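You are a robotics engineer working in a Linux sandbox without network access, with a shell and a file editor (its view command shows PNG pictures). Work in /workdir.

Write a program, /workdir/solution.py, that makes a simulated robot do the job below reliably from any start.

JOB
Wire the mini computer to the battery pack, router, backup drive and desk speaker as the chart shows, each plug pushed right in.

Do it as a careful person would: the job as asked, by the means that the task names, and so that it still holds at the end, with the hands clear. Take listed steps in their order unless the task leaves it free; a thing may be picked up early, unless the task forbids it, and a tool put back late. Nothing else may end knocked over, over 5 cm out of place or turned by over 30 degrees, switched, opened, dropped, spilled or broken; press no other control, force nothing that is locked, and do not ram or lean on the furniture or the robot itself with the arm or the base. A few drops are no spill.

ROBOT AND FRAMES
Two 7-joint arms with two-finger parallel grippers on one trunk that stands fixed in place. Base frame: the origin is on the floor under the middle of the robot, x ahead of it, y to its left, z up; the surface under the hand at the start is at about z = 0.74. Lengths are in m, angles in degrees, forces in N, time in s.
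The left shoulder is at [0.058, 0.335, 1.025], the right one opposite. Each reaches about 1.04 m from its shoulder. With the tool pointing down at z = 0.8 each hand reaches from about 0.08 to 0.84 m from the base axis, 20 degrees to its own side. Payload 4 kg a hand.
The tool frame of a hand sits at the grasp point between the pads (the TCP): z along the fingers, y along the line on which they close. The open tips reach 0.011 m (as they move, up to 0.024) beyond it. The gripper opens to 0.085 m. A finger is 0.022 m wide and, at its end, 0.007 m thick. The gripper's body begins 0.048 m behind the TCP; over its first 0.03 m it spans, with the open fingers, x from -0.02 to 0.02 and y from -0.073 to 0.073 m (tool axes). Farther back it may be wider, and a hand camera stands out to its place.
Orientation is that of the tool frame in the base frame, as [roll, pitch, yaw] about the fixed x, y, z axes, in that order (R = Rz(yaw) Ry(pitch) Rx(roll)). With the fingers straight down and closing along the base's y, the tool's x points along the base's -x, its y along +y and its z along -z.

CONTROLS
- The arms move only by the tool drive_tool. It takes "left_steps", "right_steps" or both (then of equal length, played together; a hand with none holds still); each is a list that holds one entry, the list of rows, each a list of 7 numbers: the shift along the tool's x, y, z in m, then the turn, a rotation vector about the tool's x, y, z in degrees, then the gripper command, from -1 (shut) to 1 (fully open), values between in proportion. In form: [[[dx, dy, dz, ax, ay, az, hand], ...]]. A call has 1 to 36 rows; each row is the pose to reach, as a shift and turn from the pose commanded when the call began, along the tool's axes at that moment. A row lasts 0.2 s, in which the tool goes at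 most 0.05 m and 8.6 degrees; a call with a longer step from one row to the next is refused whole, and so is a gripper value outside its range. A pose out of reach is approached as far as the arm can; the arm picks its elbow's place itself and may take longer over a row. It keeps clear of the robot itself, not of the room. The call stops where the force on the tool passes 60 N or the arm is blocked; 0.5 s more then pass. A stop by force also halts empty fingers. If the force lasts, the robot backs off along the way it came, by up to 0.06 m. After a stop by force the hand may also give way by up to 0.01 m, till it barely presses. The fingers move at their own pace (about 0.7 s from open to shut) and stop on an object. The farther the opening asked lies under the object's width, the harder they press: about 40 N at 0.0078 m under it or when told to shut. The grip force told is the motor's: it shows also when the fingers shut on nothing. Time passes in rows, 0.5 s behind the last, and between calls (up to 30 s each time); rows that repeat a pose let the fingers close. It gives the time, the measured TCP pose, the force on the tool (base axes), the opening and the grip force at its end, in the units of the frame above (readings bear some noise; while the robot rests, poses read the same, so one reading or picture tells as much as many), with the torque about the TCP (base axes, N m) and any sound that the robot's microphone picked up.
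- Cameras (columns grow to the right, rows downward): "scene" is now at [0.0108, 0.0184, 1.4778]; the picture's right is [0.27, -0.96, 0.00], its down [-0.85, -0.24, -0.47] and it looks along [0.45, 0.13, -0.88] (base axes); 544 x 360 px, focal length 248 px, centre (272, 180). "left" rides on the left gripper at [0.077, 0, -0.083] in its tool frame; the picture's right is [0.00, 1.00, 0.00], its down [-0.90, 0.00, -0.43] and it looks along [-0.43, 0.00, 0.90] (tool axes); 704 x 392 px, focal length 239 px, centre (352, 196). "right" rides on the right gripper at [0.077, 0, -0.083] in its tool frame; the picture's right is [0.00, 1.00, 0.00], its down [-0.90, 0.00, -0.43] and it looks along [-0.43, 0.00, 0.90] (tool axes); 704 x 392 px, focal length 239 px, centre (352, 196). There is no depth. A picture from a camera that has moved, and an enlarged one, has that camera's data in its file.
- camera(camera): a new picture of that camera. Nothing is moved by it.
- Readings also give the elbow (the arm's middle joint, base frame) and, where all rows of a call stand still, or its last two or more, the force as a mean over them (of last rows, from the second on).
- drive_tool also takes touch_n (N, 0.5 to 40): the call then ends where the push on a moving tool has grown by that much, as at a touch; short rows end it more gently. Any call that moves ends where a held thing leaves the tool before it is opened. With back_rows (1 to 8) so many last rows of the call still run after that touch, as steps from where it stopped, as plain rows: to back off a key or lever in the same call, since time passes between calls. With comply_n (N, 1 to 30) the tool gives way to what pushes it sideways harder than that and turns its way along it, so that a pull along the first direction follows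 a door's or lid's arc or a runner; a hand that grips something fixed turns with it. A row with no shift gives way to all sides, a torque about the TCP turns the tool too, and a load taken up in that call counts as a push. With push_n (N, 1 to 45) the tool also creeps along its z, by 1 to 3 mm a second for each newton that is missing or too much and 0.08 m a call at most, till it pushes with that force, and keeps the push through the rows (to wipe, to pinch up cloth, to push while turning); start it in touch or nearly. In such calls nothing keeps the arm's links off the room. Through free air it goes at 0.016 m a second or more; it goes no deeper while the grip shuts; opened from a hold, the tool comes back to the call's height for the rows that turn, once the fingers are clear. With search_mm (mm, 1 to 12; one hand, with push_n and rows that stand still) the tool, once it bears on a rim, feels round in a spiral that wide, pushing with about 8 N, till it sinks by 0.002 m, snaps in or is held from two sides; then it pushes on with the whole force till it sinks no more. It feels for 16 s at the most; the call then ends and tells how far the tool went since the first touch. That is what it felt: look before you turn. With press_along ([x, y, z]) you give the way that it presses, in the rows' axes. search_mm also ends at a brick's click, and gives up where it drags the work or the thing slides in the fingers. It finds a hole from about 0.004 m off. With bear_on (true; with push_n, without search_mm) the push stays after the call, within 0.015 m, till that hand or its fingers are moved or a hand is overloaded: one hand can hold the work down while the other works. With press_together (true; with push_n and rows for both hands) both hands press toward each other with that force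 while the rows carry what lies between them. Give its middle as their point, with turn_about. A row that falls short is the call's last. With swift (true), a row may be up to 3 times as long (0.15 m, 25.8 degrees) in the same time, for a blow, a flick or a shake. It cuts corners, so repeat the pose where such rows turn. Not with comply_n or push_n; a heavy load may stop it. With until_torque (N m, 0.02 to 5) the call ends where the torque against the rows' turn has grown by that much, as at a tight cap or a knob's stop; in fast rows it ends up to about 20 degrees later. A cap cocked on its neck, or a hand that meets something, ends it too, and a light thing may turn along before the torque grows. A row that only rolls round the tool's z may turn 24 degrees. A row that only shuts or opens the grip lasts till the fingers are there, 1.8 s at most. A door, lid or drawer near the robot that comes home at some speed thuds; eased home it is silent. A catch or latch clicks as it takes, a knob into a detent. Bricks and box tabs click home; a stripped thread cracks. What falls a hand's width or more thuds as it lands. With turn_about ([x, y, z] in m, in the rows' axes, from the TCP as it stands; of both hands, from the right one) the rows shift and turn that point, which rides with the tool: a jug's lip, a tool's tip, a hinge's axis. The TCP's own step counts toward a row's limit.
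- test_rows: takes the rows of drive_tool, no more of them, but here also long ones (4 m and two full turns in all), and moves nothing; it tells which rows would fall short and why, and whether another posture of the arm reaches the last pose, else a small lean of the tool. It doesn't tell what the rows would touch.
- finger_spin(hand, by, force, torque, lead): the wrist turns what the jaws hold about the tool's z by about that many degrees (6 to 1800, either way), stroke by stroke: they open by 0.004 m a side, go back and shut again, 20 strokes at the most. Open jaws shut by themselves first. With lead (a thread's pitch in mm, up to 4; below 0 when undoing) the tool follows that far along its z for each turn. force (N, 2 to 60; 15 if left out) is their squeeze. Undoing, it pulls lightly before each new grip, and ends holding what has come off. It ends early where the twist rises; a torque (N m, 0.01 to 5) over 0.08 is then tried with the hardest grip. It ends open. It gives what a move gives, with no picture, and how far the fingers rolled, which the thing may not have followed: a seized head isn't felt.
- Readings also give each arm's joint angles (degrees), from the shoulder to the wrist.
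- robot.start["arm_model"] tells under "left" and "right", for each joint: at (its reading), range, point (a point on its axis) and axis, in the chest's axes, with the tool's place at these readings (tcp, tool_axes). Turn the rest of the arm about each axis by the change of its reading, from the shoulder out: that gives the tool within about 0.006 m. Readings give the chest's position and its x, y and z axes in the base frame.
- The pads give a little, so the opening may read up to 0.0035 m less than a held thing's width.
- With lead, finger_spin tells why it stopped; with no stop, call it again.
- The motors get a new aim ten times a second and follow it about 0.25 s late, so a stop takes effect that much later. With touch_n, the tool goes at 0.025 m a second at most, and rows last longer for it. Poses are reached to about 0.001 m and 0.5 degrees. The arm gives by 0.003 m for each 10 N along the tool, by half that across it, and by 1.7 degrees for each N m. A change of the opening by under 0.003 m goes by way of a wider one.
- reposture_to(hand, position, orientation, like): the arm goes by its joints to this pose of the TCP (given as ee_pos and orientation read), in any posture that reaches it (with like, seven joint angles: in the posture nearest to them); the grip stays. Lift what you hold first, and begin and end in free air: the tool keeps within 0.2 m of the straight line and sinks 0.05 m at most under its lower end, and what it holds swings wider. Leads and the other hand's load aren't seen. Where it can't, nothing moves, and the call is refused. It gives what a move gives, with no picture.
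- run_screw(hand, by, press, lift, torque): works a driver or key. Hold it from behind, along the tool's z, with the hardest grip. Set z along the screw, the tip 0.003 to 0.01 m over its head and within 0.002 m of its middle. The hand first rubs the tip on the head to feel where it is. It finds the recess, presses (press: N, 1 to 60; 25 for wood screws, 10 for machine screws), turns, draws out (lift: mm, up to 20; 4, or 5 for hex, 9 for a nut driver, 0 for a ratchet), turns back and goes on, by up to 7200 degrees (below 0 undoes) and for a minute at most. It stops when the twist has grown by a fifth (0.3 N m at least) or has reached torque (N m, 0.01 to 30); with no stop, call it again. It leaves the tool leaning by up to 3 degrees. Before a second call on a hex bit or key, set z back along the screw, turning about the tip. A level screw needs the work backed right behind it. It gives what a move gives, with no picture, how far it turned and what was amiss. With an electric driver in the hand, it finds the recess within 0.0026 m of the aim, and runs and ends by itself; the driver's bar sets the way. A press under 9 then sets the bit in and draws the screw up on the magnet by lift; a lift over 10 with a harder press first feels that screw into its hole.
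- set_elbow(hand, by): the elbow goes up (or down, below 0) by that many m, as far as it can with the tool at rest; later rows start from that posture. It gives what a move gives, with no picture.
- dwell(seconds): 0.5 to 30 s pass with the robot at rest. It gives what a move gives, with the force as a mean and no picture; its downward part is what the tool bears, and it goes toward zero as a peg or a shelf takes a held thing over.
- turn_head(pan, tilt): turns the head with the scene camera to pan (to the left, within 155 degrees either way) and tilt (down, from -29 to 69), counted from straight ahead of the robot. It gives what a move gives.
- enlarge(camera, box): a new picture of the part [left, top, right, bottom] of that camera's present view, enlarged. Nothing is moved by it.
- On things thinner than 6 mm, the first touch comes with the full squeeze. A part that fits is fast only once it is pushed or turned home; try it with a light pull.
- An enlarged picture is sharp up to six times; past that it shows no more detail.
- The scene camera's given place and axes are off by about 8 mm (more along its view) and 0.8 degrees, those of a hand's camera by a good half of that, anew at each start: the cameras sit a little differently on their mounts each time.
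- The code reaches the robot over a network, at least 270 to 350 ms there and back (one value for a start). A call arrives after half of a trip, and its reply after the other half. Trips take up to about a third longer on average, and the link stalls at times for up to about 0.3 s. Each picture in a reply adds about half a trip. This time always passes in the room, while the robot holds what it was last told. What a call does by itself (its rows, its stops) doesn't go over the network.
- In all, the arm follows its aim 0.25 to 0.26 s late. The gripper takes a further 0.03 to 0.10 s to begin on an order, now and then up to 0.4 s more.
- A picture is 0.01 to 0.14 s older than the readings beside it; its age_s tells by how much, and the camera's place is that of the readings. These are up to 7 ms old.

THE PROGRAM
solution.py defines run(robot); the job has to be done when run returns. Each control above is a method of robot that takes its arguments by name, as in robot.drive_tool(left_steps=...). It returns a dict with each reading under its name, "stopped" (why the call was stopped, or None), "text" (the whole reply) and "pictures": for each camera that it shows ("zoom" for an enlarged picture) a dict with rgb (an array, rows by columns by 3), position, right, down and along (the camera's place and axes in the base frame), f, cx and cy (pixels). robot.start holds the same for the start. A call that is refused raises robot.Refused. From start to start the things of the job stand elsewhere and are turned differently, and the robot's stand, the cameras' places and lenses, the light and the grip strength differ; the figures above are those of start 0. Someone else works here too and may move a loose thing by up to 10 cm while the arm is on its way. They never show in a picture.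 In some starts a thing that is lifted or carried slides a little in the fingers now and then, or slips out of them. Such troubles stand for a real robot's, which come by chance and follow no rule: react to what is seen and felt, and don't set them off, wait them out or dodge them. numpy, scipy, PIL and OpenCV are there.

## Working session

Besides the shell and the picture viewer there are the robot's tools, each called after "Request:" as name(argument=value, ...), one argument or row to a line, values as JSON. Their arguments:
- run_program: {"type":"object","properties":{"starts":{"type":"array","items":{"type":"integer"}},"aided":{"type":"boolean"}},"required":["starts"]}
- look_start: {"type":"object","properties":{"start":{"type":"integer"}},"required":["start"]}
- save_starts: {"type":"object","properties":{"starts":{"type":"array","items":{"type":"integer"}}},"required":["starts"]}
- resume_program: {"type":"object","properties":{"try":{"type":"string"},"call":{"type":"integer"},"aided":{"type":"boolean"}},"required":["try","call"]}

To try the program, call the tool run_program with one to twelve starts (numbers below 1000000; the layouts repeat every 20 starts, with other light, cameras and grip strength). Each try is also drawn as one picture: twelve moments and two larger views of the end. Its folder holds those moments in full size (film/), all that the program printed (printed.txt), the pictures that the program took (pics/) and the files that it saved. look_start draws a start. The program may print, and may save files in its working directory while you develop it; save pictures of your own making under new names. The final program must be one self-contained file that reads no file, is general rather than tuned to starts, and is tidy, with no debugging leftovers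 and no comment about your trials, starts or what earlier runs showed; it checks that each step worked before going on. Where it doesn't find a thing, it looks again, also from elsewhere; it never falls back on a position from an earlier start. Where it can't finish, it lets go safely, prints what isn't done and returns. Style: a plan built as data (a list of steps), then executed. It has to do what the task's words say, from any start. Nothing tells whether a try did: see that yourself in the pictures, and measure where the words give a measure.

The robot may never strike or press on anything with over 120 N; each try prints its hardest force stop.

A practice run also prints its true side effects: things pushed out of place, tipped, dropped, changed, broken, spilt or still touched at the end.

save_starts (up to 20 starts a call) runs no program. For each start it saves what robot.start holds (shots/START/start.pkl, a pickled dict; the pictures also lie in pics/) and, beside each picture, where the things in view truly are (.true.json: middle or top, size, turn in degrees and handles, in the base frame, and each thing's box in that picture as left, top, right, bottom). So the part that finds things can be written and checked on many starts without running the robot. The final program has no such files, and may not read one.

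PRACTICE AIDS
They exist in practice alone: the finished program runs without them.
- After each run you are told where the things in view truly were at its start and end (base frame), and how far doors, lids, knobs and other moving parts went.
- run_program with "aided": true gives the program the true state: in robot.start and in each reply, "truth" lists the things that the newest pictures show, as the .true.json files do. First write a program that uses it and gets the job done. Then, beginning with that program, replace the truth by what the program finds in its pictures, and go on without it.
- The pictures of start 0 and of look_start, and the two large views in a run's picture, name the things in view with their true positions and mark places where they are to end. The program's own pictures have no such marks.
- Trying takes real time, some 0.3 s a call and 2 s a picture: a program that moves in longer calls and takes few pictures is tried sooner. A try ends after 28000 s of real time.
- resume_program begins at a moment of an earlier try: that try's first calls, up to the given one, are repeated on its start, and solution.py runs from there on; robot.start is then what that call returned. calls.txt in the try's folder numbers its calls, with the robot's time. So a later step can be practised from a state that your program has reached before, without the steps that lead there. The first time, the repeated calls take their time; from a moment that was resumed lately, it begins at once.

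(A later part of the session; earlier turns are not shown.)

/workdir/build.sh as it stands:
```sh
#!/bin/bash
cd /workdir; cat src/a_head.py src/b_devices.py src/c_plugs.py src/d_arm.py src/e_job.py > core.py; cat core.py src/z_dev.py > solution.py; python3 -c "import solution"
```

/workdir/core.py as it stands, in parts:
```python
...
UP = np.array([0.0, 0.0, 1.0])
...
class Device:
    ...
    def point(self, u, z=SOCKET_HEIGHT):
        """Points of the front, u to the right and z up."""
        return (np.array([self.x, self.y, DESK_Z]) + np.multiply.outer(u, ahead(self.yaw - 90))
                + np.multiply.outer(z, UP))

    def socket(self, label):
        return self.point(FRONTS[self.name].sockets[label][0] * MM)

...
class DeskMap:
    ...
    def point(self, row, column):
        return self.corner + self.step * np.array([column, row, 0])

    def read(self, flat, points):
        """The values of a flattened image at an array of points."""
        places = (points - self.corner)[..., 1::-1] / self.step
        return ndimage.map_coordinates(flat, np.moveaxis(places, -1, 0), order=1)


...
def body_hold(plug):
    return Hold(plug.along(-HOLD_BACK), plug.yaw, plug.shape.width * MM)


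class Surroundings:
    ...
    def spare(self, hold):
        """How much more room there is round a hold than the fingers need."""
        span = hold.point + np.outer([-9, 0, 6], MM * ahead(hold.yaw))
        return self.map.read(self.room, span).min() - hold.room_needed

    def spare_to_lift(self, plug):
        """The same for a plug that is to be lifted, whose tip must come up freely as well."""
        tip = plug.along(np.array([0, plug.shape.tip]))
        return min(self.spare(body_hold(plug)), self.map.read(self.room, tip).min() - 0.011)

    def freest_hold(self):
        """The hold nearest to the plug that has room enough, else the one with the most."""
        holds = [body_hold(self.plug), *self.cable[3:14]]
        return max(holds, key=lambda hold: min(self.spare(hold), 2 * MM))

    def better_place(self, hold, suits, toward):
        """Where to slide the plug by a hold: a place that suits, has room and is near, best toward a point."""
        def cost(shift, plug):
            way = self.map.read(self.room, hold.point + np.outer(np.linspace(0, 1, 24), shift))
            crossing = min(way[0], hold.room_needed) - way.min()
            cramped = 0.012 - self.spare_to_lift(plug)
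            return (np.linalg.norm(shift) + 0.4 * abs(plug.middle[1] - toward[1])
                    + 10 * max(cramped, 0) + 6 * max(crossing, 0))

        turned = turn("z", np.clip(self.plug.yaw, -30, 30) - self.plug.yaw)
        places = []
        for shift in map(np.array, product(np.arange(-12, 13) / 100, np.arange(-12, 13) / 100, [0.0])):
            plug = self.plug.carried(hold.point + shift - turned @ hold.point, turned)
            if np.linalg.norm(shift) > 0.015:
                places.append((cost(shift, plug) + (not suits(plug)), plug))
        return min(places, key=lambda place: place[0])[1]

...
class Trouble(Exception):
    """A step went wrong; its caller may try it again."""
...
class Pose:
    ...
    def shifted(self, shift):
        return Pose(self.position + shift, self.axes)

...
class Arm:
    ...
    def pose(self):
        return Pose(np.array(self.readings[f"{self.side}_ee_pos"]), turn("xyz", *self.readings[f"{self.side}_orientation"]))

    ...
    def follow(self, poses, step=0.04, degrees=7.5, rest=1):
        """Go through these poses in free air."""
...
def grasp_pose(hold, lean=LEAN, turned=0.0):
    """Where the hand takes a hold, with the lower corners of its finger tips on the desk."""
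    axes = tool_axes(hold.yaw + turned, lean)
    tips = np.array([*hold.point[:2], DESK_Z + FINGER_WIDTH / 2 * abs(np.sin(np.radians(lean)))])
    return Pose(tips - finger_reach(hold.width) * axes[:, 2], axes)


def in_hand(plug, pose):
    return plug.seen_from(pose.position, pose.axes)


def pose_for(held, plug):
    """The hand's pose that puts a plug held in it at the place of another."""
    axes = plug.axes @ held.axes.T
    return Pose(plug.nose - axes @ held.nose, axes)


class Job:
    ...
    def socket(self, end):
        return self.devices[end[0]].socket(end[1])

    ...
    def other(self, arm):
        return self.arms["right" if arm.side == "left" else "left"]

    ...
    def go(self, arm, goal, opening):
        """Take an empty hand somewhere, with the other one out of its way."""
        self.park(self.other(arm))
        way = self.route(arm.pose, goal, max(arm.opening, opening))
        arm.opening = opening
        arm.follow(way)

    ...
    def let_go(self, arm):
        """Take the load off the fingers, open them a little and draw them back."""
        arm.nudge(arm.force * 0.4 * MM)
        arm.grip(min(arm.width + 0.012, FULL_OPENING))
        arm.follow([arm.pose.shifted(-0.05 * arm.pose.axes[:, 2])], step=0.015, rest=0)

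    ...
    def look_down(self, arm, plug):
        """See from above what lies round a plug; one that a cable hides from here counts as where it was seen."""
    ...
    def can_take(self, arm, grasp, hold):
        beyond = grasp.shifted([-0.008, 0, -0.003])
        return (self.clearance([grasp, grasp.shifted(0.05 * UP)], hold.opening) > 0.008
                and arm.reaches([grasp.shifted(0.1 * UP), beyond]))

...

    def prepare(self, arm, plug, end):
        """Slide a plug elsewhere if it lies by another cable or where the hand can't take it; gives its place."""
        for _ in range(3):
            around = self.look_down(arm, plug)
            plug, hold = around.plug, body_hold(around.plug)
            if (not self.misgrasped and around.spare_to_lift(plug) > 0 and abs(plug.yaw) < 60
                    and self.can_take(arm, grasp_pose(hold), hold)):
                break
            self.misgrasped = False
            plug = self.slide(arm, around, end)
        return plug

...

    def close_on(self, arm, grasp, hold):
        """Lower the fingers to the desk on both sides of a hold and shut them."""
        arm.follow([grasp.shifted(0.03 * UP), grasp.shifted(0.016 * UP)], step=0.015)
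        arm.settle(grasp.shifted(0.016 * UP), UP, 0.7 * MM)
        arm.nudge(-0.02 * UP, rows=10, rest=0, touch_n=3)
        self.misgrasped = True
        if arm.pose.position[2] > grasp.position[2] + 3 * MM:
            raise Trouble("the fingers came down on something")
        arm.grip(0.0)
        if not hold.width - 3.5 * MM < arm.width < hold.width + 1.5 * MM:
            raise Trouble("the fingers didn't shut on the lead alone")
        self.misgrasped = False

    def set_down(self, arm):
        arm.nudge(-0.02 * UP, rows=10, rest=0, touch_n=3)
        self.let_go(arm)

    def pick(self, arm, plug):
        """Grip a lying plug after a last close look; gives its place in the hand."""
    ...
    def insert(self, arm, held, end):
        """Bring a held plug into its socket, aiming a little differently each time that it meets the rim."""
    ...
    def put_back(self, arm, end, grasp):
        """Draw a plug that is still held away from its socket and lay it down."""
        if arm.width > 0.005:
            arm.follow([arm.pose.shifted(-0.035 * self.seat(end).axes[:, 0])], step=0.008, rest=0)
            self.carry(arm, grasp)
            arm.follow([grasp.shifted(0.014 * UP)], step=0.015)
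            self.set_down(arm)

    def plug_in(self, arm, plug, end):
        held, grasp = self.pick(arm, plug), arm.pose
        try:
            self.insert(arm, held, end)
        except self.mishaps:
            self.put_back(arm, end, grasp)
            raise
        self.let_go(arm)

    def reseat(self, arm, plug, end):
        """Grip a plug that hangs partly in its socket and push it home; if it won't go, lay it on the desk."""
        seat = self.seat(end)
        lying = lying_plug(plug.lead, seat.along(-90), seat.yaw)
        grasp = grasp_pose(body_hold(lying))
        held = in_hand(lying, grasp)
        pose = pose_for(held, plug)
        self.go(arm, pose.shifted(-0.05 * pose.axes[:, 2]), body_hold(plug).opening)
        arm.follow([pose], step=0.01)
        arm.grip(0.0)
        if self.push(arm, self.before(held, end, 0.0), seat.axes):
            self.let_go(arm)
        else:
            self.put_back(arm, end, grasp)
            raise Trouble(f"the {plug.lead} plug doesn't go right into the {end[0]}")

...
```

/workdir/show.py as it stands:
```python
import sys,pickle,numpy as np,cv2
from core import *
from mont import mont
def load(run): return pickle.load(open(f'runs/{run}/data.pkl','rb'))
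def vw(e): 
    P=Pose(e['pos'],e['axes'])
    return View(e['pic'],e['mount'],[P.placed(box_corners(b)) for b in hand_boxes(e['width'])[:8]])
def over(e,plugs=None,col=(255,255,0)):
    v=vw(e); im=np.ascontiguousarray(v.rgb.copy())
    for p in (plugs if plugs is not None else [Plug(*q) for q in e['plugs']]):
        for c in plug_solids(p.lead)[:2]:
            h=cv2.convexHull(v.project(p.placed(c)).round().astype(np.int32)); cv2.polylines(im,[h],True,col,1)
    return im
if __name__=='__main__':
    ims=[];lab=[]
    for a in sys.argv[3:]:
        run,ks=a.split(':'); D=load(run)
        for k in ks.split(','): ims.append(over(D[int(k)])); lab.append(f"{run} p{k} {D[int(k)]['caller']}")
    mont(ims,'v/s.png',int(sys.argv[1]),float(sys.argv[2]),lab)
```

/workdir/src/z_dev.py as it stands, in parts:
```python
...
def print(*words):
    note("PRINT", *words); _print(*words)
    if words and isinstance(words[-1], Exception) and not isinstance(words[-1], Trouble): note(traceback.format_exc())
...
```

View /workdir/v/s.png

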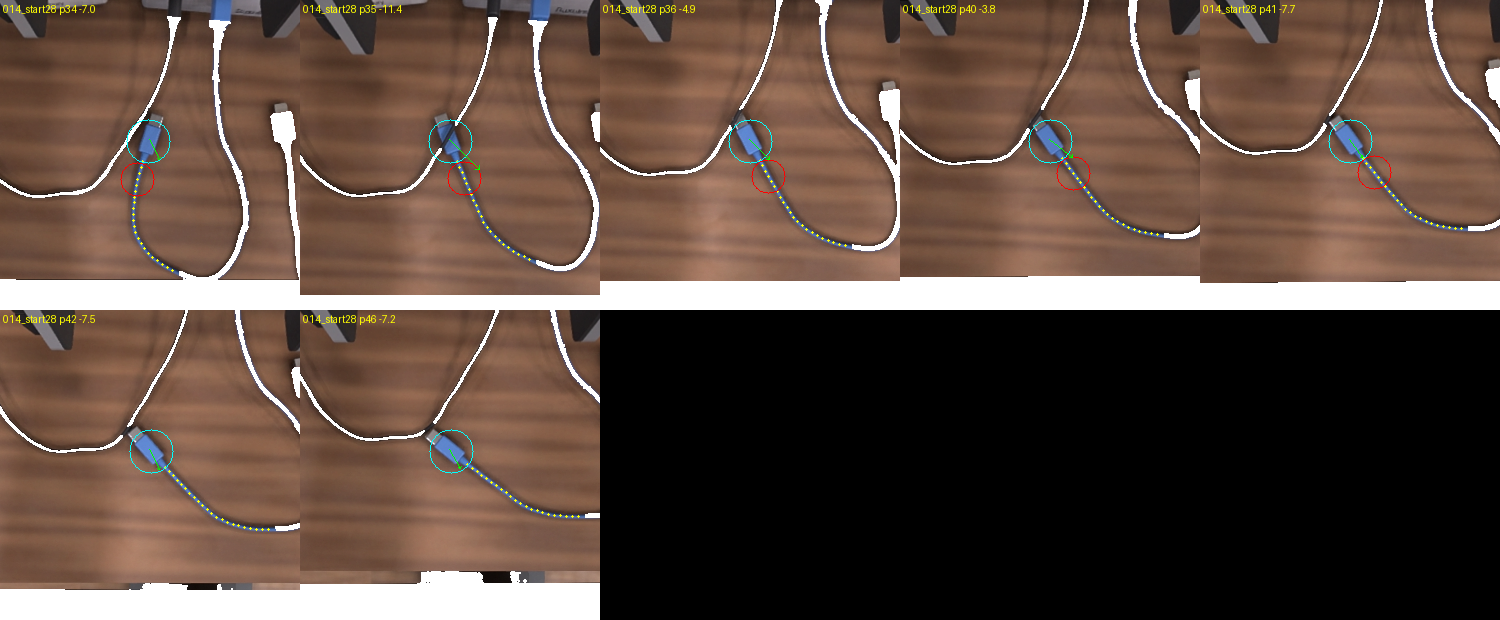

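```bash
cd /workdir && cp -r src src_v2a && python3 - <<'EOF'
import re
p='src/e_job.py'; s=open(p).read()
old=s[s.index('    def prepare(self, arm, plug, end):'):s.index('    def close_on(self, arm, grasp, hold):')]
new='''    def is_ready(self, arm, around):
        """Whether a hand can grip a plug's body where it lies."""
        hold = body_hold(around.plug)
        return around.spare(hold) > 0 and abs(hold.yaw) < 60 and self.can_take(arm, grasp_pose(hold), hold)

    def prepare(self, arm, plug, end):
        """Slide a plug, farther each time, until the hand can take it; gives it with what lies round it."""
        around = self.look_down(arm, plug)
        for room in (0.012, 0.024, 0.036):
            if not self.misgrasped and self.is_ready(arm, around):
                break
            self.misgrasped = False
            hold = around.freest_hold()
            place = around.better_place(hold, room, self.is_handy, self.socket(end))
            self.slide(arm, around.plug, hold, place)
            around = self.look_down(arm, place)
        return around

    def slide(self, arm, plug, hold, place):
        """Move a plug over the desk by its body or its cable, with any hand and slant that can."""
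        for hand, turned, lean in product((arm, self.other(arm)), (0, 180), (0, -15, 15)):
            grasp = grasp_pose(hold, lean, turned)
            release = pose_for(in_hand(plug, grasp), place)
            if self.can_take(hand, grasp, hold) and self.can_take(hand, release, hold):
                self.go(hand, grasp.shifted(0.05 * UP), hold.opening)
                self.close_on(hand, grasp, hold)
                self.drag(hand, release)
                self.set_down(hand)
                return
        raise Trouble(f"no hand can get at the {plug.lead} plug")

    def drag(self, arm, goal):
        arm.follow([pose.shifted(0.008 * UP) for pose in (arm.pose, goal)], step=0.008, degrees=4)

'''
s=s.replace(old,new)
old=s[s.index('    def plug_in(self, arm, plug, end):'):s.index('    def reseat(')]
new='''    def plug_in(self, arm, around, end):
        """Take a plug, draw its tip from under any cable before lifting it, and put it into a socket."""
        held, grasp = self.pick(arm, around.plug), arm.pose
        if around.spare_to_lift(around.plug) < 0:
            grasp = pose_for(held, around.better_place(body_hold(around.plug), 0.012, self.is_handy, self.socket(end)))
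            self.drag(arm, grasp)
        try:
            self.insert(arm, held, end)
        except self.mishaps:
            self.put_back(arm, end, grasp)
            raise
        self.let_go(arm)

'''
s=s.replace(old,new)
open(p,'w').write(s)
p='src/c_plugs.py'; s=open(p).read()
s=s.replace('''    def better_place(self, hold, suits, toward):
        """Where to slide the plug by a hold: a place that suits, has room and is near, best toward a point."""''','''    def better_place(self, hold, room, suits, toward):
        """Where to slide the plug by a hold: a near place that suits and has this room, best toward a point."""''')
s=s.replace("cramped = 0.012 - self.spare_to_lift(plug)","cramped = room - self.spare_to_lift(plug)")
open(p,'w').write(s)
EOF
./build.sh && grep -n "better_place\|self.prepare" core.py; sed -n '/p4[5-9]\]/,/p51\]/p' runs/014_start20/log.txt | cut -c1-220 | head -40; python3 show.py 2 1 014_start20:49,50
```

```text
667:    def better_place(self, hold, room, suits, toward):
1139:            place = around.better_place(hold, room, self.is_handy, self.socket(end))
1255:            grasp = pose_for(held, around.better_place(body_hold(around.plug), 0.012, self.is_handy, self.socket(end)))
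1289:            self.plug_in(arm, self.prepare(arm, plug, end), end)
[203 377s p45] located backup drive 0.901 (573.1 -211.8 -14.1)
[203 377s p45] seatfit share 0.00 dx 0.0 dpitch 0.0 at [ 560.  -208.5  780. ] yaw -14.1 pitch -0.0 TRUE-est [-43.6 177.2   0. ] yaw 16.1 tilt 89
[203 377s p45] seatfit share 0.00 dx 0.0 dpitch 0.0 at [ 552.3 -206.6  780. ] yaw -14.1 pitch -0.0 TRUE-est [-121.2  127.8  -35. ] yaw 32.1 tilt 90
[203 377s p45] aim True [ 0.1 -0.2  0. ]
[203 377s p45] EXAMINE backup drive USB False
[205 381s p46] located mini computer 0.79 (575.5 -26.6 1.7)
[205 381s p46] seatfit share 1.00 dx 0.1 dpitch 0.0 at [562.1 -27.  780. ] yaw 2.2 pitch 0.0 TRUE-est [-1.1  1.   0. ] yaw -0.2 tilt 89
[205 381s p46] seatfit share 1.00 dx 8.1 dpitch 0.0 at [562.1 -27.  780. ] yaw 2.2 pitch 0.0 TRUE-est [-1.1  1.   0. ] yaw -0.2 tilt 89
[205 381s p46] EXAMINE mini computer USB True at [562. -27. 780.] yaw 1.7 pitch 0.0 TRUE-est [-1.   1.1  0. ] yaw 0.3 tilt 89
[205 381s p46] TRUEGAP mini computer USB [-1.5  0.6  0. ] 0 -1
[207 385s p47] spotted data [(0.98, ([466., -53.]), 18), (0.57, ([554., -19.]), -3), (0.39, ([373.,  27.]), 19), (0.39, ([338.,  18.]), -169), (0.37, ([359., -77.]), -30), (0.36, ([334., -67.]), 164)]
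[209 388s p48] spotted data [(1.0, ([466., -54.]), 18), (0.38, ([544., -19.]), 13), (0.35, ([391., -79.]), -156), (0.35, ([397.,  22.]), 139), (0.34, ([464., -18.]), -30), (0.32, ([491., -25.]), -174)]
[209 388s p48] down spare 11.1 at [466.4 -53.5 745. ] yaw 17.8 pitch 0.0 TRUE-est [-0.3  0.6  0. ] yaw 0.2 tilt 90
[212 393s p49] spotted data [(0.99, ([467., -53.]), 18)]
[212 393s p49] close at [466.6 -53.5 745. ] yaw 18.2 pitch 0.0 TRUE-est [-0.5  0.6  0. ] yaw -0.2 tilt 90
[216 401s p49] gripped 17.2 [ 3.4 -2.3 -0.1]
[219 406s p50] inhand share 0.69 dx 3.7 dpitch -0.3 at [ 534.1 -203.4  780.6] yaw -15.8 pitch -0.3 TRUE-est [-1.4  1.  -0.6] yaw 1.8 tilt 90
[226 420s p50] PRINT wire data - the data plug has shifted in the fingers
[231 432s p51] located backup drive 0.901 (573.1 -211.8 -14.1)
```

View /workdir/v/s.png

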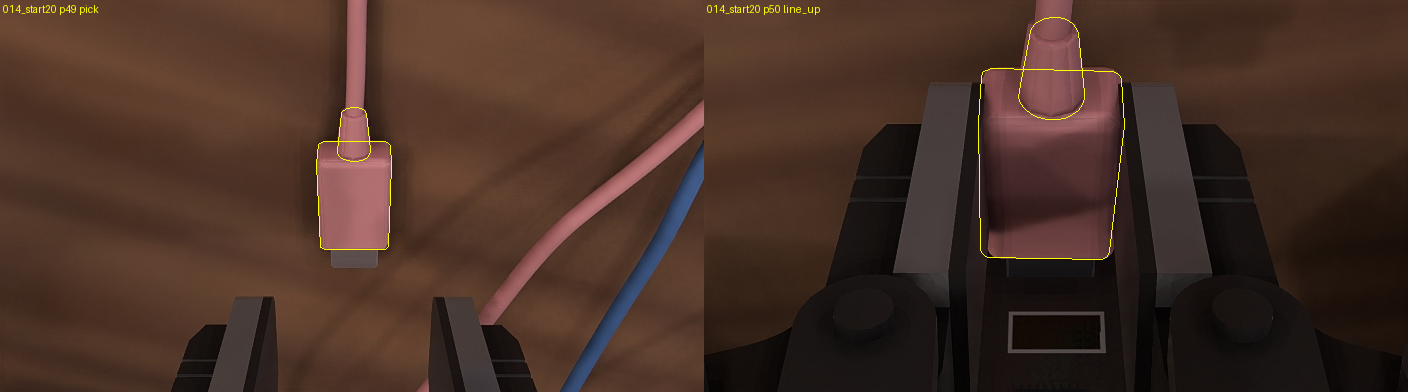

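```bash
cd /workdir && python3 - <<'EOF'
import pickle,numpy as np
np.set_printoptions(precision=1,suppress=True,linewidth=200)
C=pickle.load(open('runs/014_start20/calls.pkl','rb'))
for c in C[209:220]:
    r=c['reply']
    if 'right_ee_pos' in r: print(c['n'],c['name'],c['by'][-3:],np.array(r['right_ee_pos'])*1e3,r['right_orientation'],r['right_force'],r['right_gripper_width'],r['right_joint angles'],r['stopped'])
import glob,re
g=[]
for f in glob.glob('runs/01[34]*/log.txt'):
    for l in open(f):
        m=re.search(r'gripped (\S+) \[(.*)\]',l)
        if m: g.append([float(x) for x in m.group(2).split()])
g=np.array(g); d=np.linalg.norm(g[:,:2],axis=1); print(len(g),np.percentile(d,[50,90,97,100]), np.sort(d)[-8:])
EOF
```

```text
211 drive_tool ['go', 'follow', 'drive'] [456.1 -55.8 815.4] [-179.9, 15.7, -162.2] [-0.9, 0.1, -0.1] 0.0289 [18.0, 37.2, -28.8, 112.9, 53.7, 28.8, 111.3] None
213 drive_tool ['close_on', 'follow', 'drive'] [456.3 -54.8 781.3] [-179.9, 16.3, -161.8] [0.2, 0.3, -0.5] 0.0289 [22.8, 40.2, -22.1, 114.6, 61.0, 22.6, 103.8] None
214 drive_tool ['close_on', 'settle', 'drive'] [457.9 -56.6 783. ] [179.8, 16.1, -161.6] [0.5, -0.2, 0.4] 0.0289 [21.4, 40.2, -23.1, 114.4, 60.3, 22.8, 105.4] None
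215 drive_tool ['close_on', 'nudge', 'drive'] [460.8 -57.4 765.8] [179.8, 16.1, -161.7] [-0.3, -0.3, 0.8] 0.0289 [23.4, 42.0, -19.8, 114.5, 63.5, 20.1, 102.2] stopped in row 10 (right hand): the force on the tool changed by as much as was asked; the commanded pose now lies on the row's line, as far along as the tool got
216 drive_tool ['close_on', 'grip', 'drive'] [461.3 -58.6 766.2] [179.9, 16.1, -161.7] [0.3, -1.6, 0.5] 0.0172 [23.3, 41.9, -19.9, 114.6, 63.5, 20.2, 102.3] None
217 drive_tool ['carry', 'follow', 'drive'] [ 494.  -190.7  825.4] [179.8, 16.1, 165.8] [0.3, 0.1, 0.3] 0.0166 [9.1, 32.8, -20.9, 115.9, 48.6, 28.9, 97.8] None
218 drive_tool ['line_up', 'follow', 'drive'] [ 524.  -200.6  801.8] [179.8, 16.1, 165.9] [0.2, 0.4, -0.1] 0.0166 [7.9, 37.5, -19.1, 112.4, 50.9, 27.2, 98.9] None
220 drive_tool ['put_back', 'follow', 'drive'] [ 489.9 -191.6  803. ] [179.8, 16.2, 165.9] [0.4, -0.3, -0.1] 0.0166 [12.3, 34.8, -16.8, 117.8, 53.1, 24.7, 92.6] None
157 [0.9 1.6 2.  4.1] [2.  2.  2.  2.1 2.2 2.4 2.8 4.1]
```

Request:
run_program(
  starts=[31,32,33,34,35,36,37,38,39,48,25,46],
  aided=true,
)

```text
start 31: the program ran to its end; ended at 613 s after 306 calls; force stops 0; side effects: none; picture: runs/015_start31/film.png
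truly, at the start (base frame, m): power lead middle [0.304, 0.31, 0.742]; power plug middle [0.432, 0.336, 0.746], turned -96.0 degrees; power plug middle [0.423, 0.257, 0.746], turned -96.0 degrees; network lead middle [0.332, 0.129, 0.743]; network plug middle [0.451, 0.186, 0.746], turned -82.0 degrees; network plug middle [0.462, 0.107, 0.746], turned -82.0 degrees; data lead middle [0.328, -0.048, 0.742]; data plug middle [0.457, -0.069, 0.745], turned -118.0 degrees; data plug middle [0.42, -0.14, 0.745], turned -118.0 degrees; audio lead middle [0.314, -0.318, 0.742]; audio plug middle [0.422, -0.242, 0.745], turned -73.0 degrees; audio plug middle [0.446, -0.319, 0.745], turned -73.0 degrees; backup drive middle [0.578, -0.198, 0.81], turned -92.0 degrees; desk speaker middle [0.576, -0.357, 0.815], turned -99.0 degrees; wiring chart middle [0.739, -0.019, 1.033], turned -90.0 degrees; router middle [0.585, 0.192, 0.805], turned -91.0 degrees
truly, at the end (base frame, m): power lead middle [0.403, 0.168, 0.761]; power plug middle [0.522, 0.3, 0.779], turned -90.0 degrees; power plug middle [0.5, 0.062, 0.78], turned -85.0 degrees; network lead middle [0.398, 0.122, 0.759]; network plug middle [0.521, 0.165, 0.78], turned -90.0 degrees; network plug middle [0.506, 0.022, 0.78], turned -85.0 degrees; data lead middle [0.387, -0.106, 0.759]; data plug middle [0.507, -0.018, 0.78], turned -84.0 degrees; data plug middle [0.502, -0.196, 0.78], turned -92.0 degrees; audio lead middle [0.403, -0.199, 0.762]; audio plug middle [0.513, -0.057, 0.78], turned -84.0 degrees; audio plug middle [0.504, -0.346, 0.78], turned -99.0 degrees; desk calendar middle [0.537, -0.595, 0.85], turned -90.0 degrees; note pack middle [0.392, -0.55, 0.785], turned -90.0 degrees; basket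 divider middle [0.477, -0.595, 0.788], turned 0.0 degrees; desk speaker middle [0.576, -0.357, 0.815], turned -99.0 degrees
Done: all four leads are plugged in at both ends.

start 32: the program ran to its end; ended at 740 s after 379 calls; force stops 0; side effects: none; picture: runs/015_start32/film.png
truly, at the start (base frame, m): power lead middle [0.381, 0.209, 0.742]; power plug middle [0.503, 0.252, 0.746], turned -89.0 degrees; power plug middle [0.505, 0.172, 0.746], turned -89.0 degrees; network lead middle [0.373, -0.021, 0.743]; network plug middle [0.501, 0.009, 0.746], turned -94.0 degrees; network plug middle [0.496, -0.071, 0.746], turned -94.0 degrees; data lead middle [0.358, -0.128, 0.742]; data plug middle [0.488, -0.123, 0.745], turned -106.0 degrees; data plug middle [0.466, -0.2, 0.745], turned -106.0 degrees; audio lead middle [0.262, -0.299, 0.74]; audio plug middle [0.376, -0.233, 0.745], turned -78.0 degrees; audio plug middle [0.393, -0.311, 0.745], turned -78.0 degrees; backup drive middle [0.633, -0.272, 0.81], turned -99.0 degrees; desk speaker middle [0.634, -0.385, 0.815], turned -88.0 degrees; wiring chart middle [0.781, -0.07, 1.033], turned -90.0 degrees; router middle [0.625, 0.117, 0.805], turned -95.0 degrees
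truly, at the end (base frame, m): power lead middle [0.46, 0.126, 0.76]; power plug middle [0.573, 0.239, 0.78], turned -89.0 degrees; power plug middle [0.573, 0.011, 0.78], turned -91.0 degrees; network lead middle [0.452, 0.031, 0.758]; network plug middle [0.574, 0.093, 0.78], turned -93.0 degrees; network plug middle [0.574, -0.03, 0.78], turned -90.0 degrees; data lead middle [0.452, -0.156, 0.758]; data plug middle [0.573, -0.069, 0.78], turned -90.0 degrees; data plug middle [0.563, -0.261, 0.779], turned -99.0 degrees; audio lead middle [0.463, -0.247, 0.762]; audio plug middle [0.575, -0.11, 0.78], turned -90.0 degrees; audio plug middle [0.562, -0.387, 0.78], turned -89.0 degrees; desk calendar middle [0.587, -0.645, 0.85], turned -90.0 degrees; note pack middle [0.442, -0.6, 0.785], turned -90.0 degrees; basket divider middle [0.527, -0.645, 0.788], turned 0.0 degrees; tab pack middle [0.442, -0.7, 0.785], turned -90.0 degrees
wire network - the network plug is no longer where it was seen
Done: all four leads are plugged in at both ends.

start 33: the program ran to its end; ended at 629 s after 300 calls; force stops 0; side effects: none; picture: runs/015_start33/film.png
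truly, at the start (base frame, m): power lead middle [0.396, 0.251, 0.742]; power plug middle [0.526, 0.26, 0.746], turned -104.0 degrees; power plug middle [0.506, 0.182, 0.746], turned -104.0 degrees; network lead middle [0.449, 0.044, 0.743]; network plug middle [0.57, 0.095, 0.746], turned -85.0 degrees; network plug middle [0.578, 0.015, 0.746], turned -85.0 degrees; data lead middle [0.449, -0.112, 0.742]; data plug middle [0.576, -0.087, 0.745], turned -97.0 degrees; data plug middle [0.567, -0.167, 0.745], turned -97.0 degrees; audio lead middle [0.409, -0.351, 0.742]; audio plug middle [0.499, -0.255, 0.745], turned -61.0 degrees; audio plug middle [0.538, -0.325, 0.745], turned -61.0 degrees; backup drive middle [0.692, -0.203, 0.81], turned -104.0 degrees; desk speaker middle [0.679, -0.332, 0.815], turned -84.0 degrees; mini computer middle [0.697, -0.029, 0.779], turned -90.0 degrees; wiring chart middle [0.831, -0.02, 1.033], turned -90.0 degrees
truly, at the end (base frame, m): power lead middle [0.511, 0.173, 0.76]; power plug middle [0.621, 0.294, 0.78], turned -88.0 degrees; power plug middle [0.621, 0.051, 0.78], turned -90.0 degrees; network lead middle [0.503, 0.08, 0.759]; network plug middle [0.624, 0.159, 0.78], turned -90.0 degrees; network plug middle [0.624, 0.011, 0.78], turned -90.0 degrees; data lead middle [0.501, -0.1, 0.759]; data plug middle [0.621, -0.029, 0.78], turned -89.0 degrees; data plug middle [0.619, -0.184, 0.78], turned -104.0 degrees; audio lead middle [0.51, -0.206, 0.76]; audio plug middle [0.624, -0.069, 0.78], turned -89.0 degrees; audio plug middle [0.607, -0.34, 0.78], turned -84.0 degrees; note pack middle [0.492, -0.55, 0.785], turned -90.0 degrees; desk calendar middle [0.637, -0.595, 0.85], turned -90.0 degrees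; tab pack middle [0.492, -0.65, 0.785], turned -90.0 degrees; felt wiper middle [0.402, -0.6, 0.765], turned -90.0 degrees
Done: all four leads are plugged in at both ends.

start 34: the program ran to its end; ended at 690 s after 344 calls; force stops 0; side effects: none; picture: runs/015_start34/film.png
truly, at the start (base frame, m): power lead middle [0.451, 0.187, 0.742]; power plug middle [0.537, 0.284, 0.746], turned -60.0 degrees; power plug middle [0.578, 0.215, 0.746], turned -60.0 degrees; network lead middle [0.438, -0.041, 0.743]; network plug middle [0.531, 0.053, 0.746], turned -63.0 degrees; network plug middle [0.568, -0.018, 0.746], turned -63.0 degrees; data lead middle [0.476, -0.176, 0.742]; data plug middle [0.56, -0.076, 0.745], turned -58.0 degrees; data plug middle [0.602, -0.144, 0.745], turned -58.0 degrees; audio lead middle [0.486, -0.326, 0.742]; audio plug middle [0.616, -0.349, 0.745], turned -118.0 degrees; audio plug middle [0.579, -0.42, 0.745], turned -118.0 degrees; backup drive middle [0.745, -0.256, 0.81], turned -88.0 degrees; desk speaker middle [0.746, -0.367, 0.815], turned -91.0 degrees; router middle [0.733, 0.127, 0.805], turned -85.0 degrees; note pack middle [0.542, -0.6, 0.785], turned -90.0 degrees
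truly, at the end (base frame, m): power lead middle [0.552, 0.127, 0.757]; power plug middle [0.651, 0.252, 0.779], turned -90.0 degrees; power plug middle [0.671, 0.008, 0.779], turned -92.0 degrees; network lead middle [0.545, 0.022, 0.759]; network plug middle [0.664, 0.094, 0.78], turned -85.0 degrees; network plug middle [0.671, -0.032, 0.78], turned -91.0 degrees; data lead middle [0.554, -0.165, 0.759]; data plug middle [0.67, -0.072, 0.78], turned -90.0 degrees; data plug middle [0.67, -0.259, 0.78], turned -88.0 degrees; audio lead middle [0.562, -0.239, 0.761]; audio plug middle [0.672, -0.112, 0.78], turned -90.0 degrees; audio plug middle [0.674, -0.366, 0.78], turned -91.0 degrees; note pack middle [0.542, -0.6, 0.785], turned -90.0 degrees; felt wiper middle [0.452, -0.65, 0.765], turned -90.0 degrees; tab pack middle [0.542, -0.7, 0.785], turned -90.0 degrees; desk calendar middle [0.687, -0.645, 0.85], turned -90.0 degrees
Done: all four leads are plugged in at both ends.

start 35: the program ran to its end; ended at 641 s after 321 calls; force stops 0; side effects: none; picture: runs/015_start35/film.png
truly, at the start (base frame, m): power lead middle [0.295, 0.314, 0.742]; power plug middle [0.413, 0.368, 0.746], turned -83.0 degrees; power plug middle [0.422, 0.289, 0.746], turned -83.0 degrees; network lead middle [0.344, 0.133, 0.743]; network plug middle [0.467, 0.181, 0.746], turned -86.0 degrees; network plug middle [0.472, 0.101, 0.746], turned -86.0 degrees; data lead middle [0.323, -0.046, 0.742]; data plug middle [0.41, 0.051, 0.745], turned -60.0 degrees; data plug middle [0.45, -0.019, 0.745], turned -60.0 degrees; audio lead middle [0.334, -0.341, 0.742]; audio plug middle [0.429, -0.249, 0.745], turned -64.0 degrees; audio plug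 middle [0.465, -0.321, 0.745], turned -64.0 degrees; backup drive middle [0.567, -0.134, 0.81], turned -86.0 degrees; desk speaker middle [0.594, -0.266, 0.815], turned -92.0 degrees; router middle [0.572, 0.222, 0.805], turned -90.0 degrees; wiring chart middle [0.731, 0.03, 1.033], turned -90.0 degrees
truly, at the end (base frame, m): power lead middle [0.404, 0.231, 0.761]; power plug middle [0.518, 0.338, 0.78], turned -93.0 degrees; power plug middle [0.515, 0.118, 0.78], turned -92.0 degrees; network lead middle [0.39, 0.141, 0.758]; network plug middle [0.508, 0.194, 0.78], turned -89.0 degrees; network plug middle [0.517, 0.077, 0.78], turned -91.0 degrees; data lead middle [0.387, -0.045, 0.759]; data plug middle [0.514, 0.038, 0.78], turned -91.0 degrees; data plug middle [0.492, -0.138, 0.78], turned -87.0 degrees; audio lead middle [0.408, -0.133, 0.763]; audio plug middle [0.515, -0.003, 0.78], turned -90.0 degrees; audio plug middle [0.521, -0.262, 0.78], turned -93.0 degrees; desk calendar middle [0.537, -0.545, 0.85], turned -90.0 degrees; basket divider middle [0.477, -0.545, 0.788], turned 0.0 degrees; note pack middle [0.392, -0.5, 0.785], turned -90.0 degrees; tab pack middle [0.392, -0.6, 0.785], turned -90.0 degrees
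Done: all four leads are plugged in at both ends.

start 36: the program ran to its end; ended at 677 s after 334 calls; force stops 0; side effects: none; picture: runs/015_start36/film.png
truly, at the start (base frame, m): power lead middle [0.333, 0.265, 0.742]; power plug middle [0.46, 0.294, 0.746], turned -95.0 degrees; power plug middle [0.453, 0.215, 0.746], turned -95.0 degrees; network lead middle [0.427, 0.137, 0.743]; network plug middle [0.553, 0.174, 0.746], turned -91.0 degrees; network plug middle [0.551, 0.094, 0.746], turned -91.0 degrees; data lead middle [0.41, -0.13, 0.742]; data plug middle [0.496, -0.032, 0.745], turned -60.0 degrees; data plug middle [0.537, -0.101, 0.745], turned -60.0 degrees; audio lead middle [0.367, -0.268, 0.742]; audio plug middle [0.467, -0.182, 0.745], turned -67.0 degrees; audio plug middle [0.498, -0.255, 0.745], turned -67.0 degrees; router middle [0.695, 0.209, 0.805], turned -93.0 degrees; battery pack middle [0.686, 0.37, 0.797], turned -81.0 degrees; mini computer middle [0.69, 0.017, 0.779], turned -94.0 degrees; wiring chart middle [0.831, 0.03, 1.033], turned -90.0 degrees
truly, at the end (base frame, m): power lead middle [0.506, 0.213, 0.761]; power plug middle [0.616, 0.334, 0.78], turned -81.0 degrees; power plug middle [0.621, 0.102, 0.78], turned -94.0 degrees; network lead middle [0.502, 0.141, 0.759]; network plug middle [0.625, 0.183, 0.78], turned -93.0 degrees; network plug middle [0.621, 0.061, 0.78], turned -94.0 degrees; data lead middle [0.492, -0.064, 0.759]; data plug middle [0.615, 0.021, 0.78], turned -92.0 degrees; data plug middle [0.601, -0.167, 0.78], turned -98.0 degrees; audio lead middle [0.511, -0.163, 0.763]; audio plug middle [0.616, -0.019, 0.78], turned -93.0 degrees; audio plug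 middle [0.611, -0.312, 0.78], turned -91.0 degrees; note pack middle [0.492, -0.5, 0.785], turned -90.0 degrees; desk calendar middle [0.637, -0.545, 0.85], turned -90.0 degrees; tab pack middle [0.492, -0.6, 0.785], turned -90.0 degrees; felt wiper middle [0.402, -0.55, 0.765], turned -90.0 degrees
Done: all four leads are plugged in at both ends.

start 37: the program ran to its end; ended at 660 s after 319 calls; force stops 0; side effects: none; picture: runs/015_start37/film.png
truly, at the start (base frame, m): power lead middle [0.367, 0.188, 0.742]; power plug middle [0.464, 0.276, 0.746], turned -64.0 degrees; power plug middle [0.496, 0.203, 0.746], turned -71.0 degrees; network lead middle [0.351, 0.074, 0.743]; network plug middle [0.471, 0.11, 0.746], turned -91.0 degrees; network plug middle [0.482, 0.035, 0.746], turned -96.0 degrees; data lead middle [0.376, -0.133, 0.742]; data plug middle [0.467, -0.041, 0.745], turned -62.0 degrees; data plug middle [0.504, -0.111, 0.745], turned -62.0 degrees; audio lead middle [0.295, -0.348, 0.742]; audio plug middle [0.406, -0.276, 0.745], turned -74.0 degrees; audio plug middle [0.427, -0.353, 0.745], turned -74.0 degrees; desk speaker middle [0.624, -0.39, 0.815], turned -82.0 degrees; backup drive middle [0.637, -0.273, 0.81], turned -96.0 degrees; router middle [0.633, 0.137, 0.805], turned -87.0 degrees; desk calendar middle [0.587, -0.645, 0.85], turned -90.0 degrees
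truly, at the end (base frame, m): power lead middle [0.444, 0.125, 0.76]; power plug middle [0.558, 0.238, 0.78], turned -89.0 degrees; power plug middle [0.557, 0.013, 0.78], turned -94.0 degrees; network lead middle [0.443, 0.056, 0.759]; network plug middle [0.572, 0.105, 0.78], turned -86.0 degrees; network plug middle [0.556, -0.027, 0.78], turned -94.0 degrees; data lead middle [0.441, -0.163, 0.759]; data plug middle [0.551, -0.067, 0.78], turned -93.0 degrees; data plug middle [0.562, -0.265, 0.78], turned -96.0 degrees; audio lead middle [0.452, -0.256, 0.761]; audio plug middle [0.552, -0.107, 0.78], turned -94.0 degrees; audio plug middle [0.552, -0.4, 0.78], turned -82.0 degrees; desk calendar middle [0.587, -0.645, 0.85], turned -90.0 degrees; note pack middle [0.442, -0.6, 0.785], turned -90.0 degrees; basket divider middle [0.527, -0.645, 0.788], turned 0.0 degrees; tab pack middle [0.442, -0.7, 0.785], turned -90.0 degrees
Done: all four leads are plugged in at both ends.

start 38: the program ran to its end; ended at 656 s after 321 calls; force stops 0; side effects: none; picture: runs/015_start38/film.png
truly, at the start (base frame, m): power lead middle [0.333, 0.268, 0.742]; power plug middle [0.456, 0.226, 0.746], turned -127.0 degrees; power plug middle [0.409, 0.162, 0.746], turned -127.0 degrees; network lead middle [0.385, 0.062, 0.743]; network plug middle [0.511, 0.099, 0.746], turned -91.0 degrees; network plug middle [0.509, 0.019, 0.746], turned -91.0 degrees; data lead middle [0.356, -0.14, 0.742]; data plug middle [0.464, -0.068, 0.745], turned -74.0 degrees; data plug middle [0.486, -0.145, 0.745], turned -74.0 degrees; audio lead middle [0.282, -0.318, 0.742]; audio plug middle [0.402, -0.261, 0.745], turned -82.0 degrees; audio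 plug middle [0.413, -0.34, 0.745], turned -82.0 degrees; router middle [0.635, 0.136, 0.805], turned -85.0 degrees; wiring chart middle [0.781, -0.07, 1.033], turned -90.0 degrees; backup drive middle [0.643, -0.248, 0.81], turned -99.0 degrees; mini computer middle [0.624, -0.06, 0.779], turned -86.0 degrees
truly, at the end (base frame, m): power lead middle [0.439, 0.13, 0.76]; power plug middle [0.557, 0.25, 0.78], turned -86.0 degrees; power plug middle [0.544, 0.015, 0.78], turned -87.0 degrees; network lead middle [0.435, 0.049, 0.759]; network plug middle [0.565, 0.103, 0.78], turned -85.0 degrees; network plug middle [0.548, -0.025, 0.78], turned -87.0 degrees; data lead middle [0.44, -0.152, 0.759]; data plug middle [0.549, -0.066, 0.78], turned -86.0 degrees; data plug middle [0.568, -0.236, 0.78], turned -99.0 degrees; audio lead middle [0.453, -0.256, 0.76]; audio plug middle [0.554, -0.105, 0.78], turned -85.0 degrees; audio plug middle [0.556, -0.397, 0.78], turned -86.0 degrees; desk calendar middle [0.587, -0.645, 0.85], turned -90.0 degrees; note pack middle [0.442, -0.6, 0.785], turned -90.0 degrees; basket divider middle [0.527, -0.645, 0.788], turned 0.0 degrees; tab pack middle [0.442, -0.7, 0.785], turned -90.0 degrees
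Done: all four leads are plugged in at both ends.

start 39: the program ran to its end; ended at 676 s after 330 calls; force stops 0; side effects: none; picture: runs/015_start39/film.png
truly, at the start (base frame, m): power lead middle [0.293, 0.239, 0.742]; power plug middle [0.427, 0.306, 0.746], turned -71.0 degrees; power plug middle [0.401, 0.214, 0.746], turned -79.0 degrees; network lead middle [0.328, 0.116, 0.743]; network plug middle [0.443, 0.163, 0.746], turned -83.0 degrees; network plug middle [0.462, 0.095, 0.746], turned -90.0 degrees; data lead middle [0.339, -0.028, 0.742]; data plug middle [0.469, -0.026, 0.745], turned -107.0 degrees; data plug middle [0.446, -0.102, 0.745], turned -107.0 degrees; audio lead middle [0.22, -0.169, 0.742]; audio plug middle [0.352, -0.163, 0.745], turned -105.0 degrees; audio plug middle [0.331, -0.24, 0.746], turned -105.0 degrees; backup drive middle [0.58, -0.165, 0.81], turned -93.0 degrees; desk speaker middle [0.591, -0.285, 0.815], turned -89.0 degrees; battery pack middle [0.575, 0.364, 0.797], turned -90.0 degrees; router middle [0.597, 0.235, 0.805], turned -90.0 degrees
truly, at the end (base frame, m): power lead middle [0.39, 0.231, 0.758]; power plug middle [0.501, 0.338, 0.78], turned -89.0 degrees; power plug middle [0.505, 0.118, 0.779], turned -93.0 degrees; network lead middle [0.392, 0.144, 0.759]; network plug middle [0.524, 0.209, 0.78], turned -89.0 degrees; network plug middle [0.505, 0.077, 0.78], turned -92.0 degrees; data lead middle [0.388, -0.058, 0.759]; data plug middle [0.503, 0.038, 0.78], turned -92.0 degrees; data plug middle [0.504, -0.161, 0.78], turned -93.0 degrees; audio lead middle [0.407, -0.147, 0.762]; audio plug middle [0.504, -0.003, 0.78], turned -92.0 degrees; audio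 plug middle [0.518, -0.286, 0.78], turned -89.0 degrees; desk calendar middle [0.537, -0.545, 0.85], turned -90.0 degrees; basket divider middle [0.477, -0.545, 0.788], turned 0.0 degrees; note pack middle [0.392, -0.5, 0.785], turned -90.0 degrees; tab pack middle [0.392, -0.6, 0.785], turned -90.0 degrees
Done: all four leads are plugged in at both ends.

start 48: the program ran to its end; ended at 704 s after 359 calls; force stops 0; side effects: none; picture: runs/015_start48/film.png
truly, at the start (base frame, m): power lead middle [0.461, 0.38, 0.741]; power plug middle [0.587, 0.347, 0.746], turned -123.0 degrees; power plug middle [0.543, 0.28, 0.746], turned -123.0 degrees; network lead middle [0.363, 0.088, 0.743]; network plug middle [0.495, 0.087, 0.746], turned -108.0 degrees; network plug middle [0.471, 0.011, 0.746], turned -108.0 degrees; data lead middle [0.391, -0.106, 0.742]; data plug middle [0.506, -0.046, 0.745], turned -80.0 degrees; data plug middle [0.519, -0.125, 0.745], turned -80.0 degrees; audio lead middle [0.349, -0.285, 0.742]; audio plug middle [0.468, -0.228, 0.745], turned -82.0 degrees; audio plug middle [0.479, -0.306, 0.745], turned -82.0 degrees; router middle [0.684, 0.19, 0.805], turned -84.0 degrees; battery pack middle [0.691, 0.319, 0.797], turned -90.0 degrees; mini computer middle [0.677, -0.019, 0.779], turned -95.0 degrees; wiring chart middle [0.833, -0.023, 1.033], turned -91.0 degrees
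truly, at the end (base frame, m): power lead middle [0.5, 0.186, 0.759]; power plug middle [0.616, 0.294, 0.78], turned -90.0 degrees; power plug middle [0.609, 0.068, 0.78], turned -95.0 degrees; network lead middle [0.492, 0.091, 0.759]; network plug middle [0.622, 0.154, 0.78], turned -83.0 degrees; network plug middle [0.608, 0.027, 0.78], turned -95.0 degrees; data lead middle [0.489, -0.093, 0.759]; data plug middle [0.603, -0.013, 0.78], turned -94.0 degrees; data plug middle [0.606, -0.201, 0.78], turned -109.0 degrees; audio lead middle [0.5, -0.192, 0.761]; audio plug middle [0.601, -0.053, 0.78], turned -94.0 degrees; audio plug middle [0.608, -0.339, 0.78], turned -98.0 degrees; note pack middle [0.492, -0.55, 0.785], turned -90.0 degrees; desk calendar middle [0.637, -0.595, 0.85], turned -90.0 degrees; tab pack middle [0.492, -0.65, 0.785], turned -90.0 degrees; basket divider middle [0.577, -0.595, 0.788], turned 0.0 degrees
Done: all four leads are plugged in at both ends.

start 25: the program ran to its end; ended at 649 s after 330 calls; force stops 0; side effects: none; picture: runs/015_start25/film.png
truly, at the start (base frame, m): power lead middle [0.462, 0.295, 0.742]; power plug middle [0.59, 0.271, 0.746], turned -119.0 degrees; power plug middle [0.552, 0.2, 0.746], turned -119.0 degrees; network lead middle [0.465, -0.004, 0.743]; network plug middle [0.549, 0.097, 0.746], turned -57.0 degrees; network plug middle [0.592, 0.03, 0.746], turned -57.0 degrees; data lead middle [0.451, -0.142, 0.742]; data plug middle [0.566, -0.082, 0.745], turned -81.0 degrees; data plug middle [0.579, -0.161, 0.745], turned -81.0 degrees; audio lead middle [0.402, -0.265, 0.742]; audio plug middle [0.525, -0.217, 0.745], turned -86.0 degrees; audio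 plug middle [0.53, -0.297, 0.745], turned -86.0 degrees; router middle [0.74, 0.193, 0.805], turned -92.0 degrees; backup drive middle [0.743, -0.209, 0.81], turned -97.0 degrees; battery pack middle [0.721, 0.324, 0.797], turned -83.0 degrees; desk speaker middle [0.724, -0.346, 0.815], turned -90.0 degrees
truly, at the end (base frame, m): power lead middle [0.544, 0.172, 0.759]; power plug middle [0.65, 0.289, 0.78], turned -82.0 degrees; power plug middle [0.665, 0.069, 0.78], turned -90.0 degrees; network lead middle [0.545, 0.098, 0.759]; network plug middle [0.667, 0.169, 0.78], turned -92.0 degrees; network plug middle [0.667, 0.029, 0.78], turned -90.0 degrees; data lead middle [0.55, -0.104, 0.759]; data plug middle [0.665, -0.011, 0.78], turned -89.0 degrees; data plug middle [0.669, -0.2, 0.78], turned -97.0 degrees; audio lead middle [0.558, -0.197, 0.762]; audio plug middle [0.668, -0.051, 0.78], turned -89.0 degrees; audio plug middle [0.652, -0.346, 0.78], turned -90.0 degrees; note pack middle [0.542, -0.55, 0.785], turned -90.0 degrees; felt wiper middle [0.452, -0.6, 0.765], turned -90.0 degrees; tab pack middle [0.542, -0.65, 0.785], turned -90.0 degrees; desk calendar middle [0.687, -0.595, 0.85], turned -90.0 degrees
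Done: all four leads are plugged in at both ends.

start 46: the program ran to its end; ended at 976 s after 484 calls; force stops 0; side effects: none; picture: runs/015_start46/film.png
truly, at the start (base frame, m): power lead middle [0.285, 0.135, 0.742]; power plug middle [0.402, 0.191, 0.746], turned -82.0 degrees; power plug middle [0.412, 0.113, 0.746], turned -82.0 degrees; network lead middle [0.37, 0.051, 0.743]; network plug middle [0.504, 0.08, 0.746], turned -103.0 degrees; network plug middle [0.486, 0.002, 0.746], turned -103.0 degrees; data lead middle [0.377, -0.091, 0.742]; data plug middle [0.497, -0.04, 0.745], turned -85.0 degrees; data plug middle [0.504, -0.12, 0.745], turned -85.0 degrees; audio lead middle [0.295, -0.343, 0.742]; audio plug middle [0.408, -0.275, 0.745], turned -77.0 degrees; audio plug middle [0.427, -0.353, 0.745], turned -77.0 degrees; router middle [0.625, 0.123, 0.805], turned -79.0 degrees; backup drive middle [0.62, -0.272, 0.81], turned -96.0 degrees; battery pack middle [0.627, 0.274, 0.797], turned -96.0 degrees; desk speaker middle [0.633, -0.392, 0.815], turned -95.0 degrees
truly, at the end (base frame, m): power lead middle [0.452, 0.133, 0.759]; power plug middle [0.55, 0.257, 0.78], turned -95.0 degrees; power plug middle [0.572, 0.011, 0.78], turned -91.0 degrees; network lead middle [0.42, 0.015, 0.751]; network plug middle [0.572, 0.081, 0.78], turned -76.0 degrees; network plug middle [0.505, -0.028, 0.749], turned -83.0 degrees; data lead middle [0.444, -0.155, 0.758]; data plug middle [0.573, -0.07, 0.78], turned -90.0 degrees; data plug middle [0.545, -0.264, 0.779], turned -96.0 degrees; audio lead middle [0.46, -0.244, 0.763]; audio plug middle [0.574, -0.11, 0.78], turned -89.0 degrees; audio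 plug middle [0.56, -0.386, 0.78], turned -95.0 degrees; desk calendar middle [0.587, -0.645, 0.85], turned -90.0 degrees; note pack middle [0.442, -0.6, 0.785], turned -90.0 degrees; basket divider middle [0.527, -0.645, 0.788], turned 0.0 degrees; tab pack middle [0.442, -0.7, 0.785], turned -90.0 degrees
wire power - the fingers came down on something
recheck network - the network plug has shifted in the fingers
recheck network - the network plug has shifted in the fingers
recheck network - the network plug has shifted in the fingers
Not done: the network plug is not in the mini computer's NET socket
```

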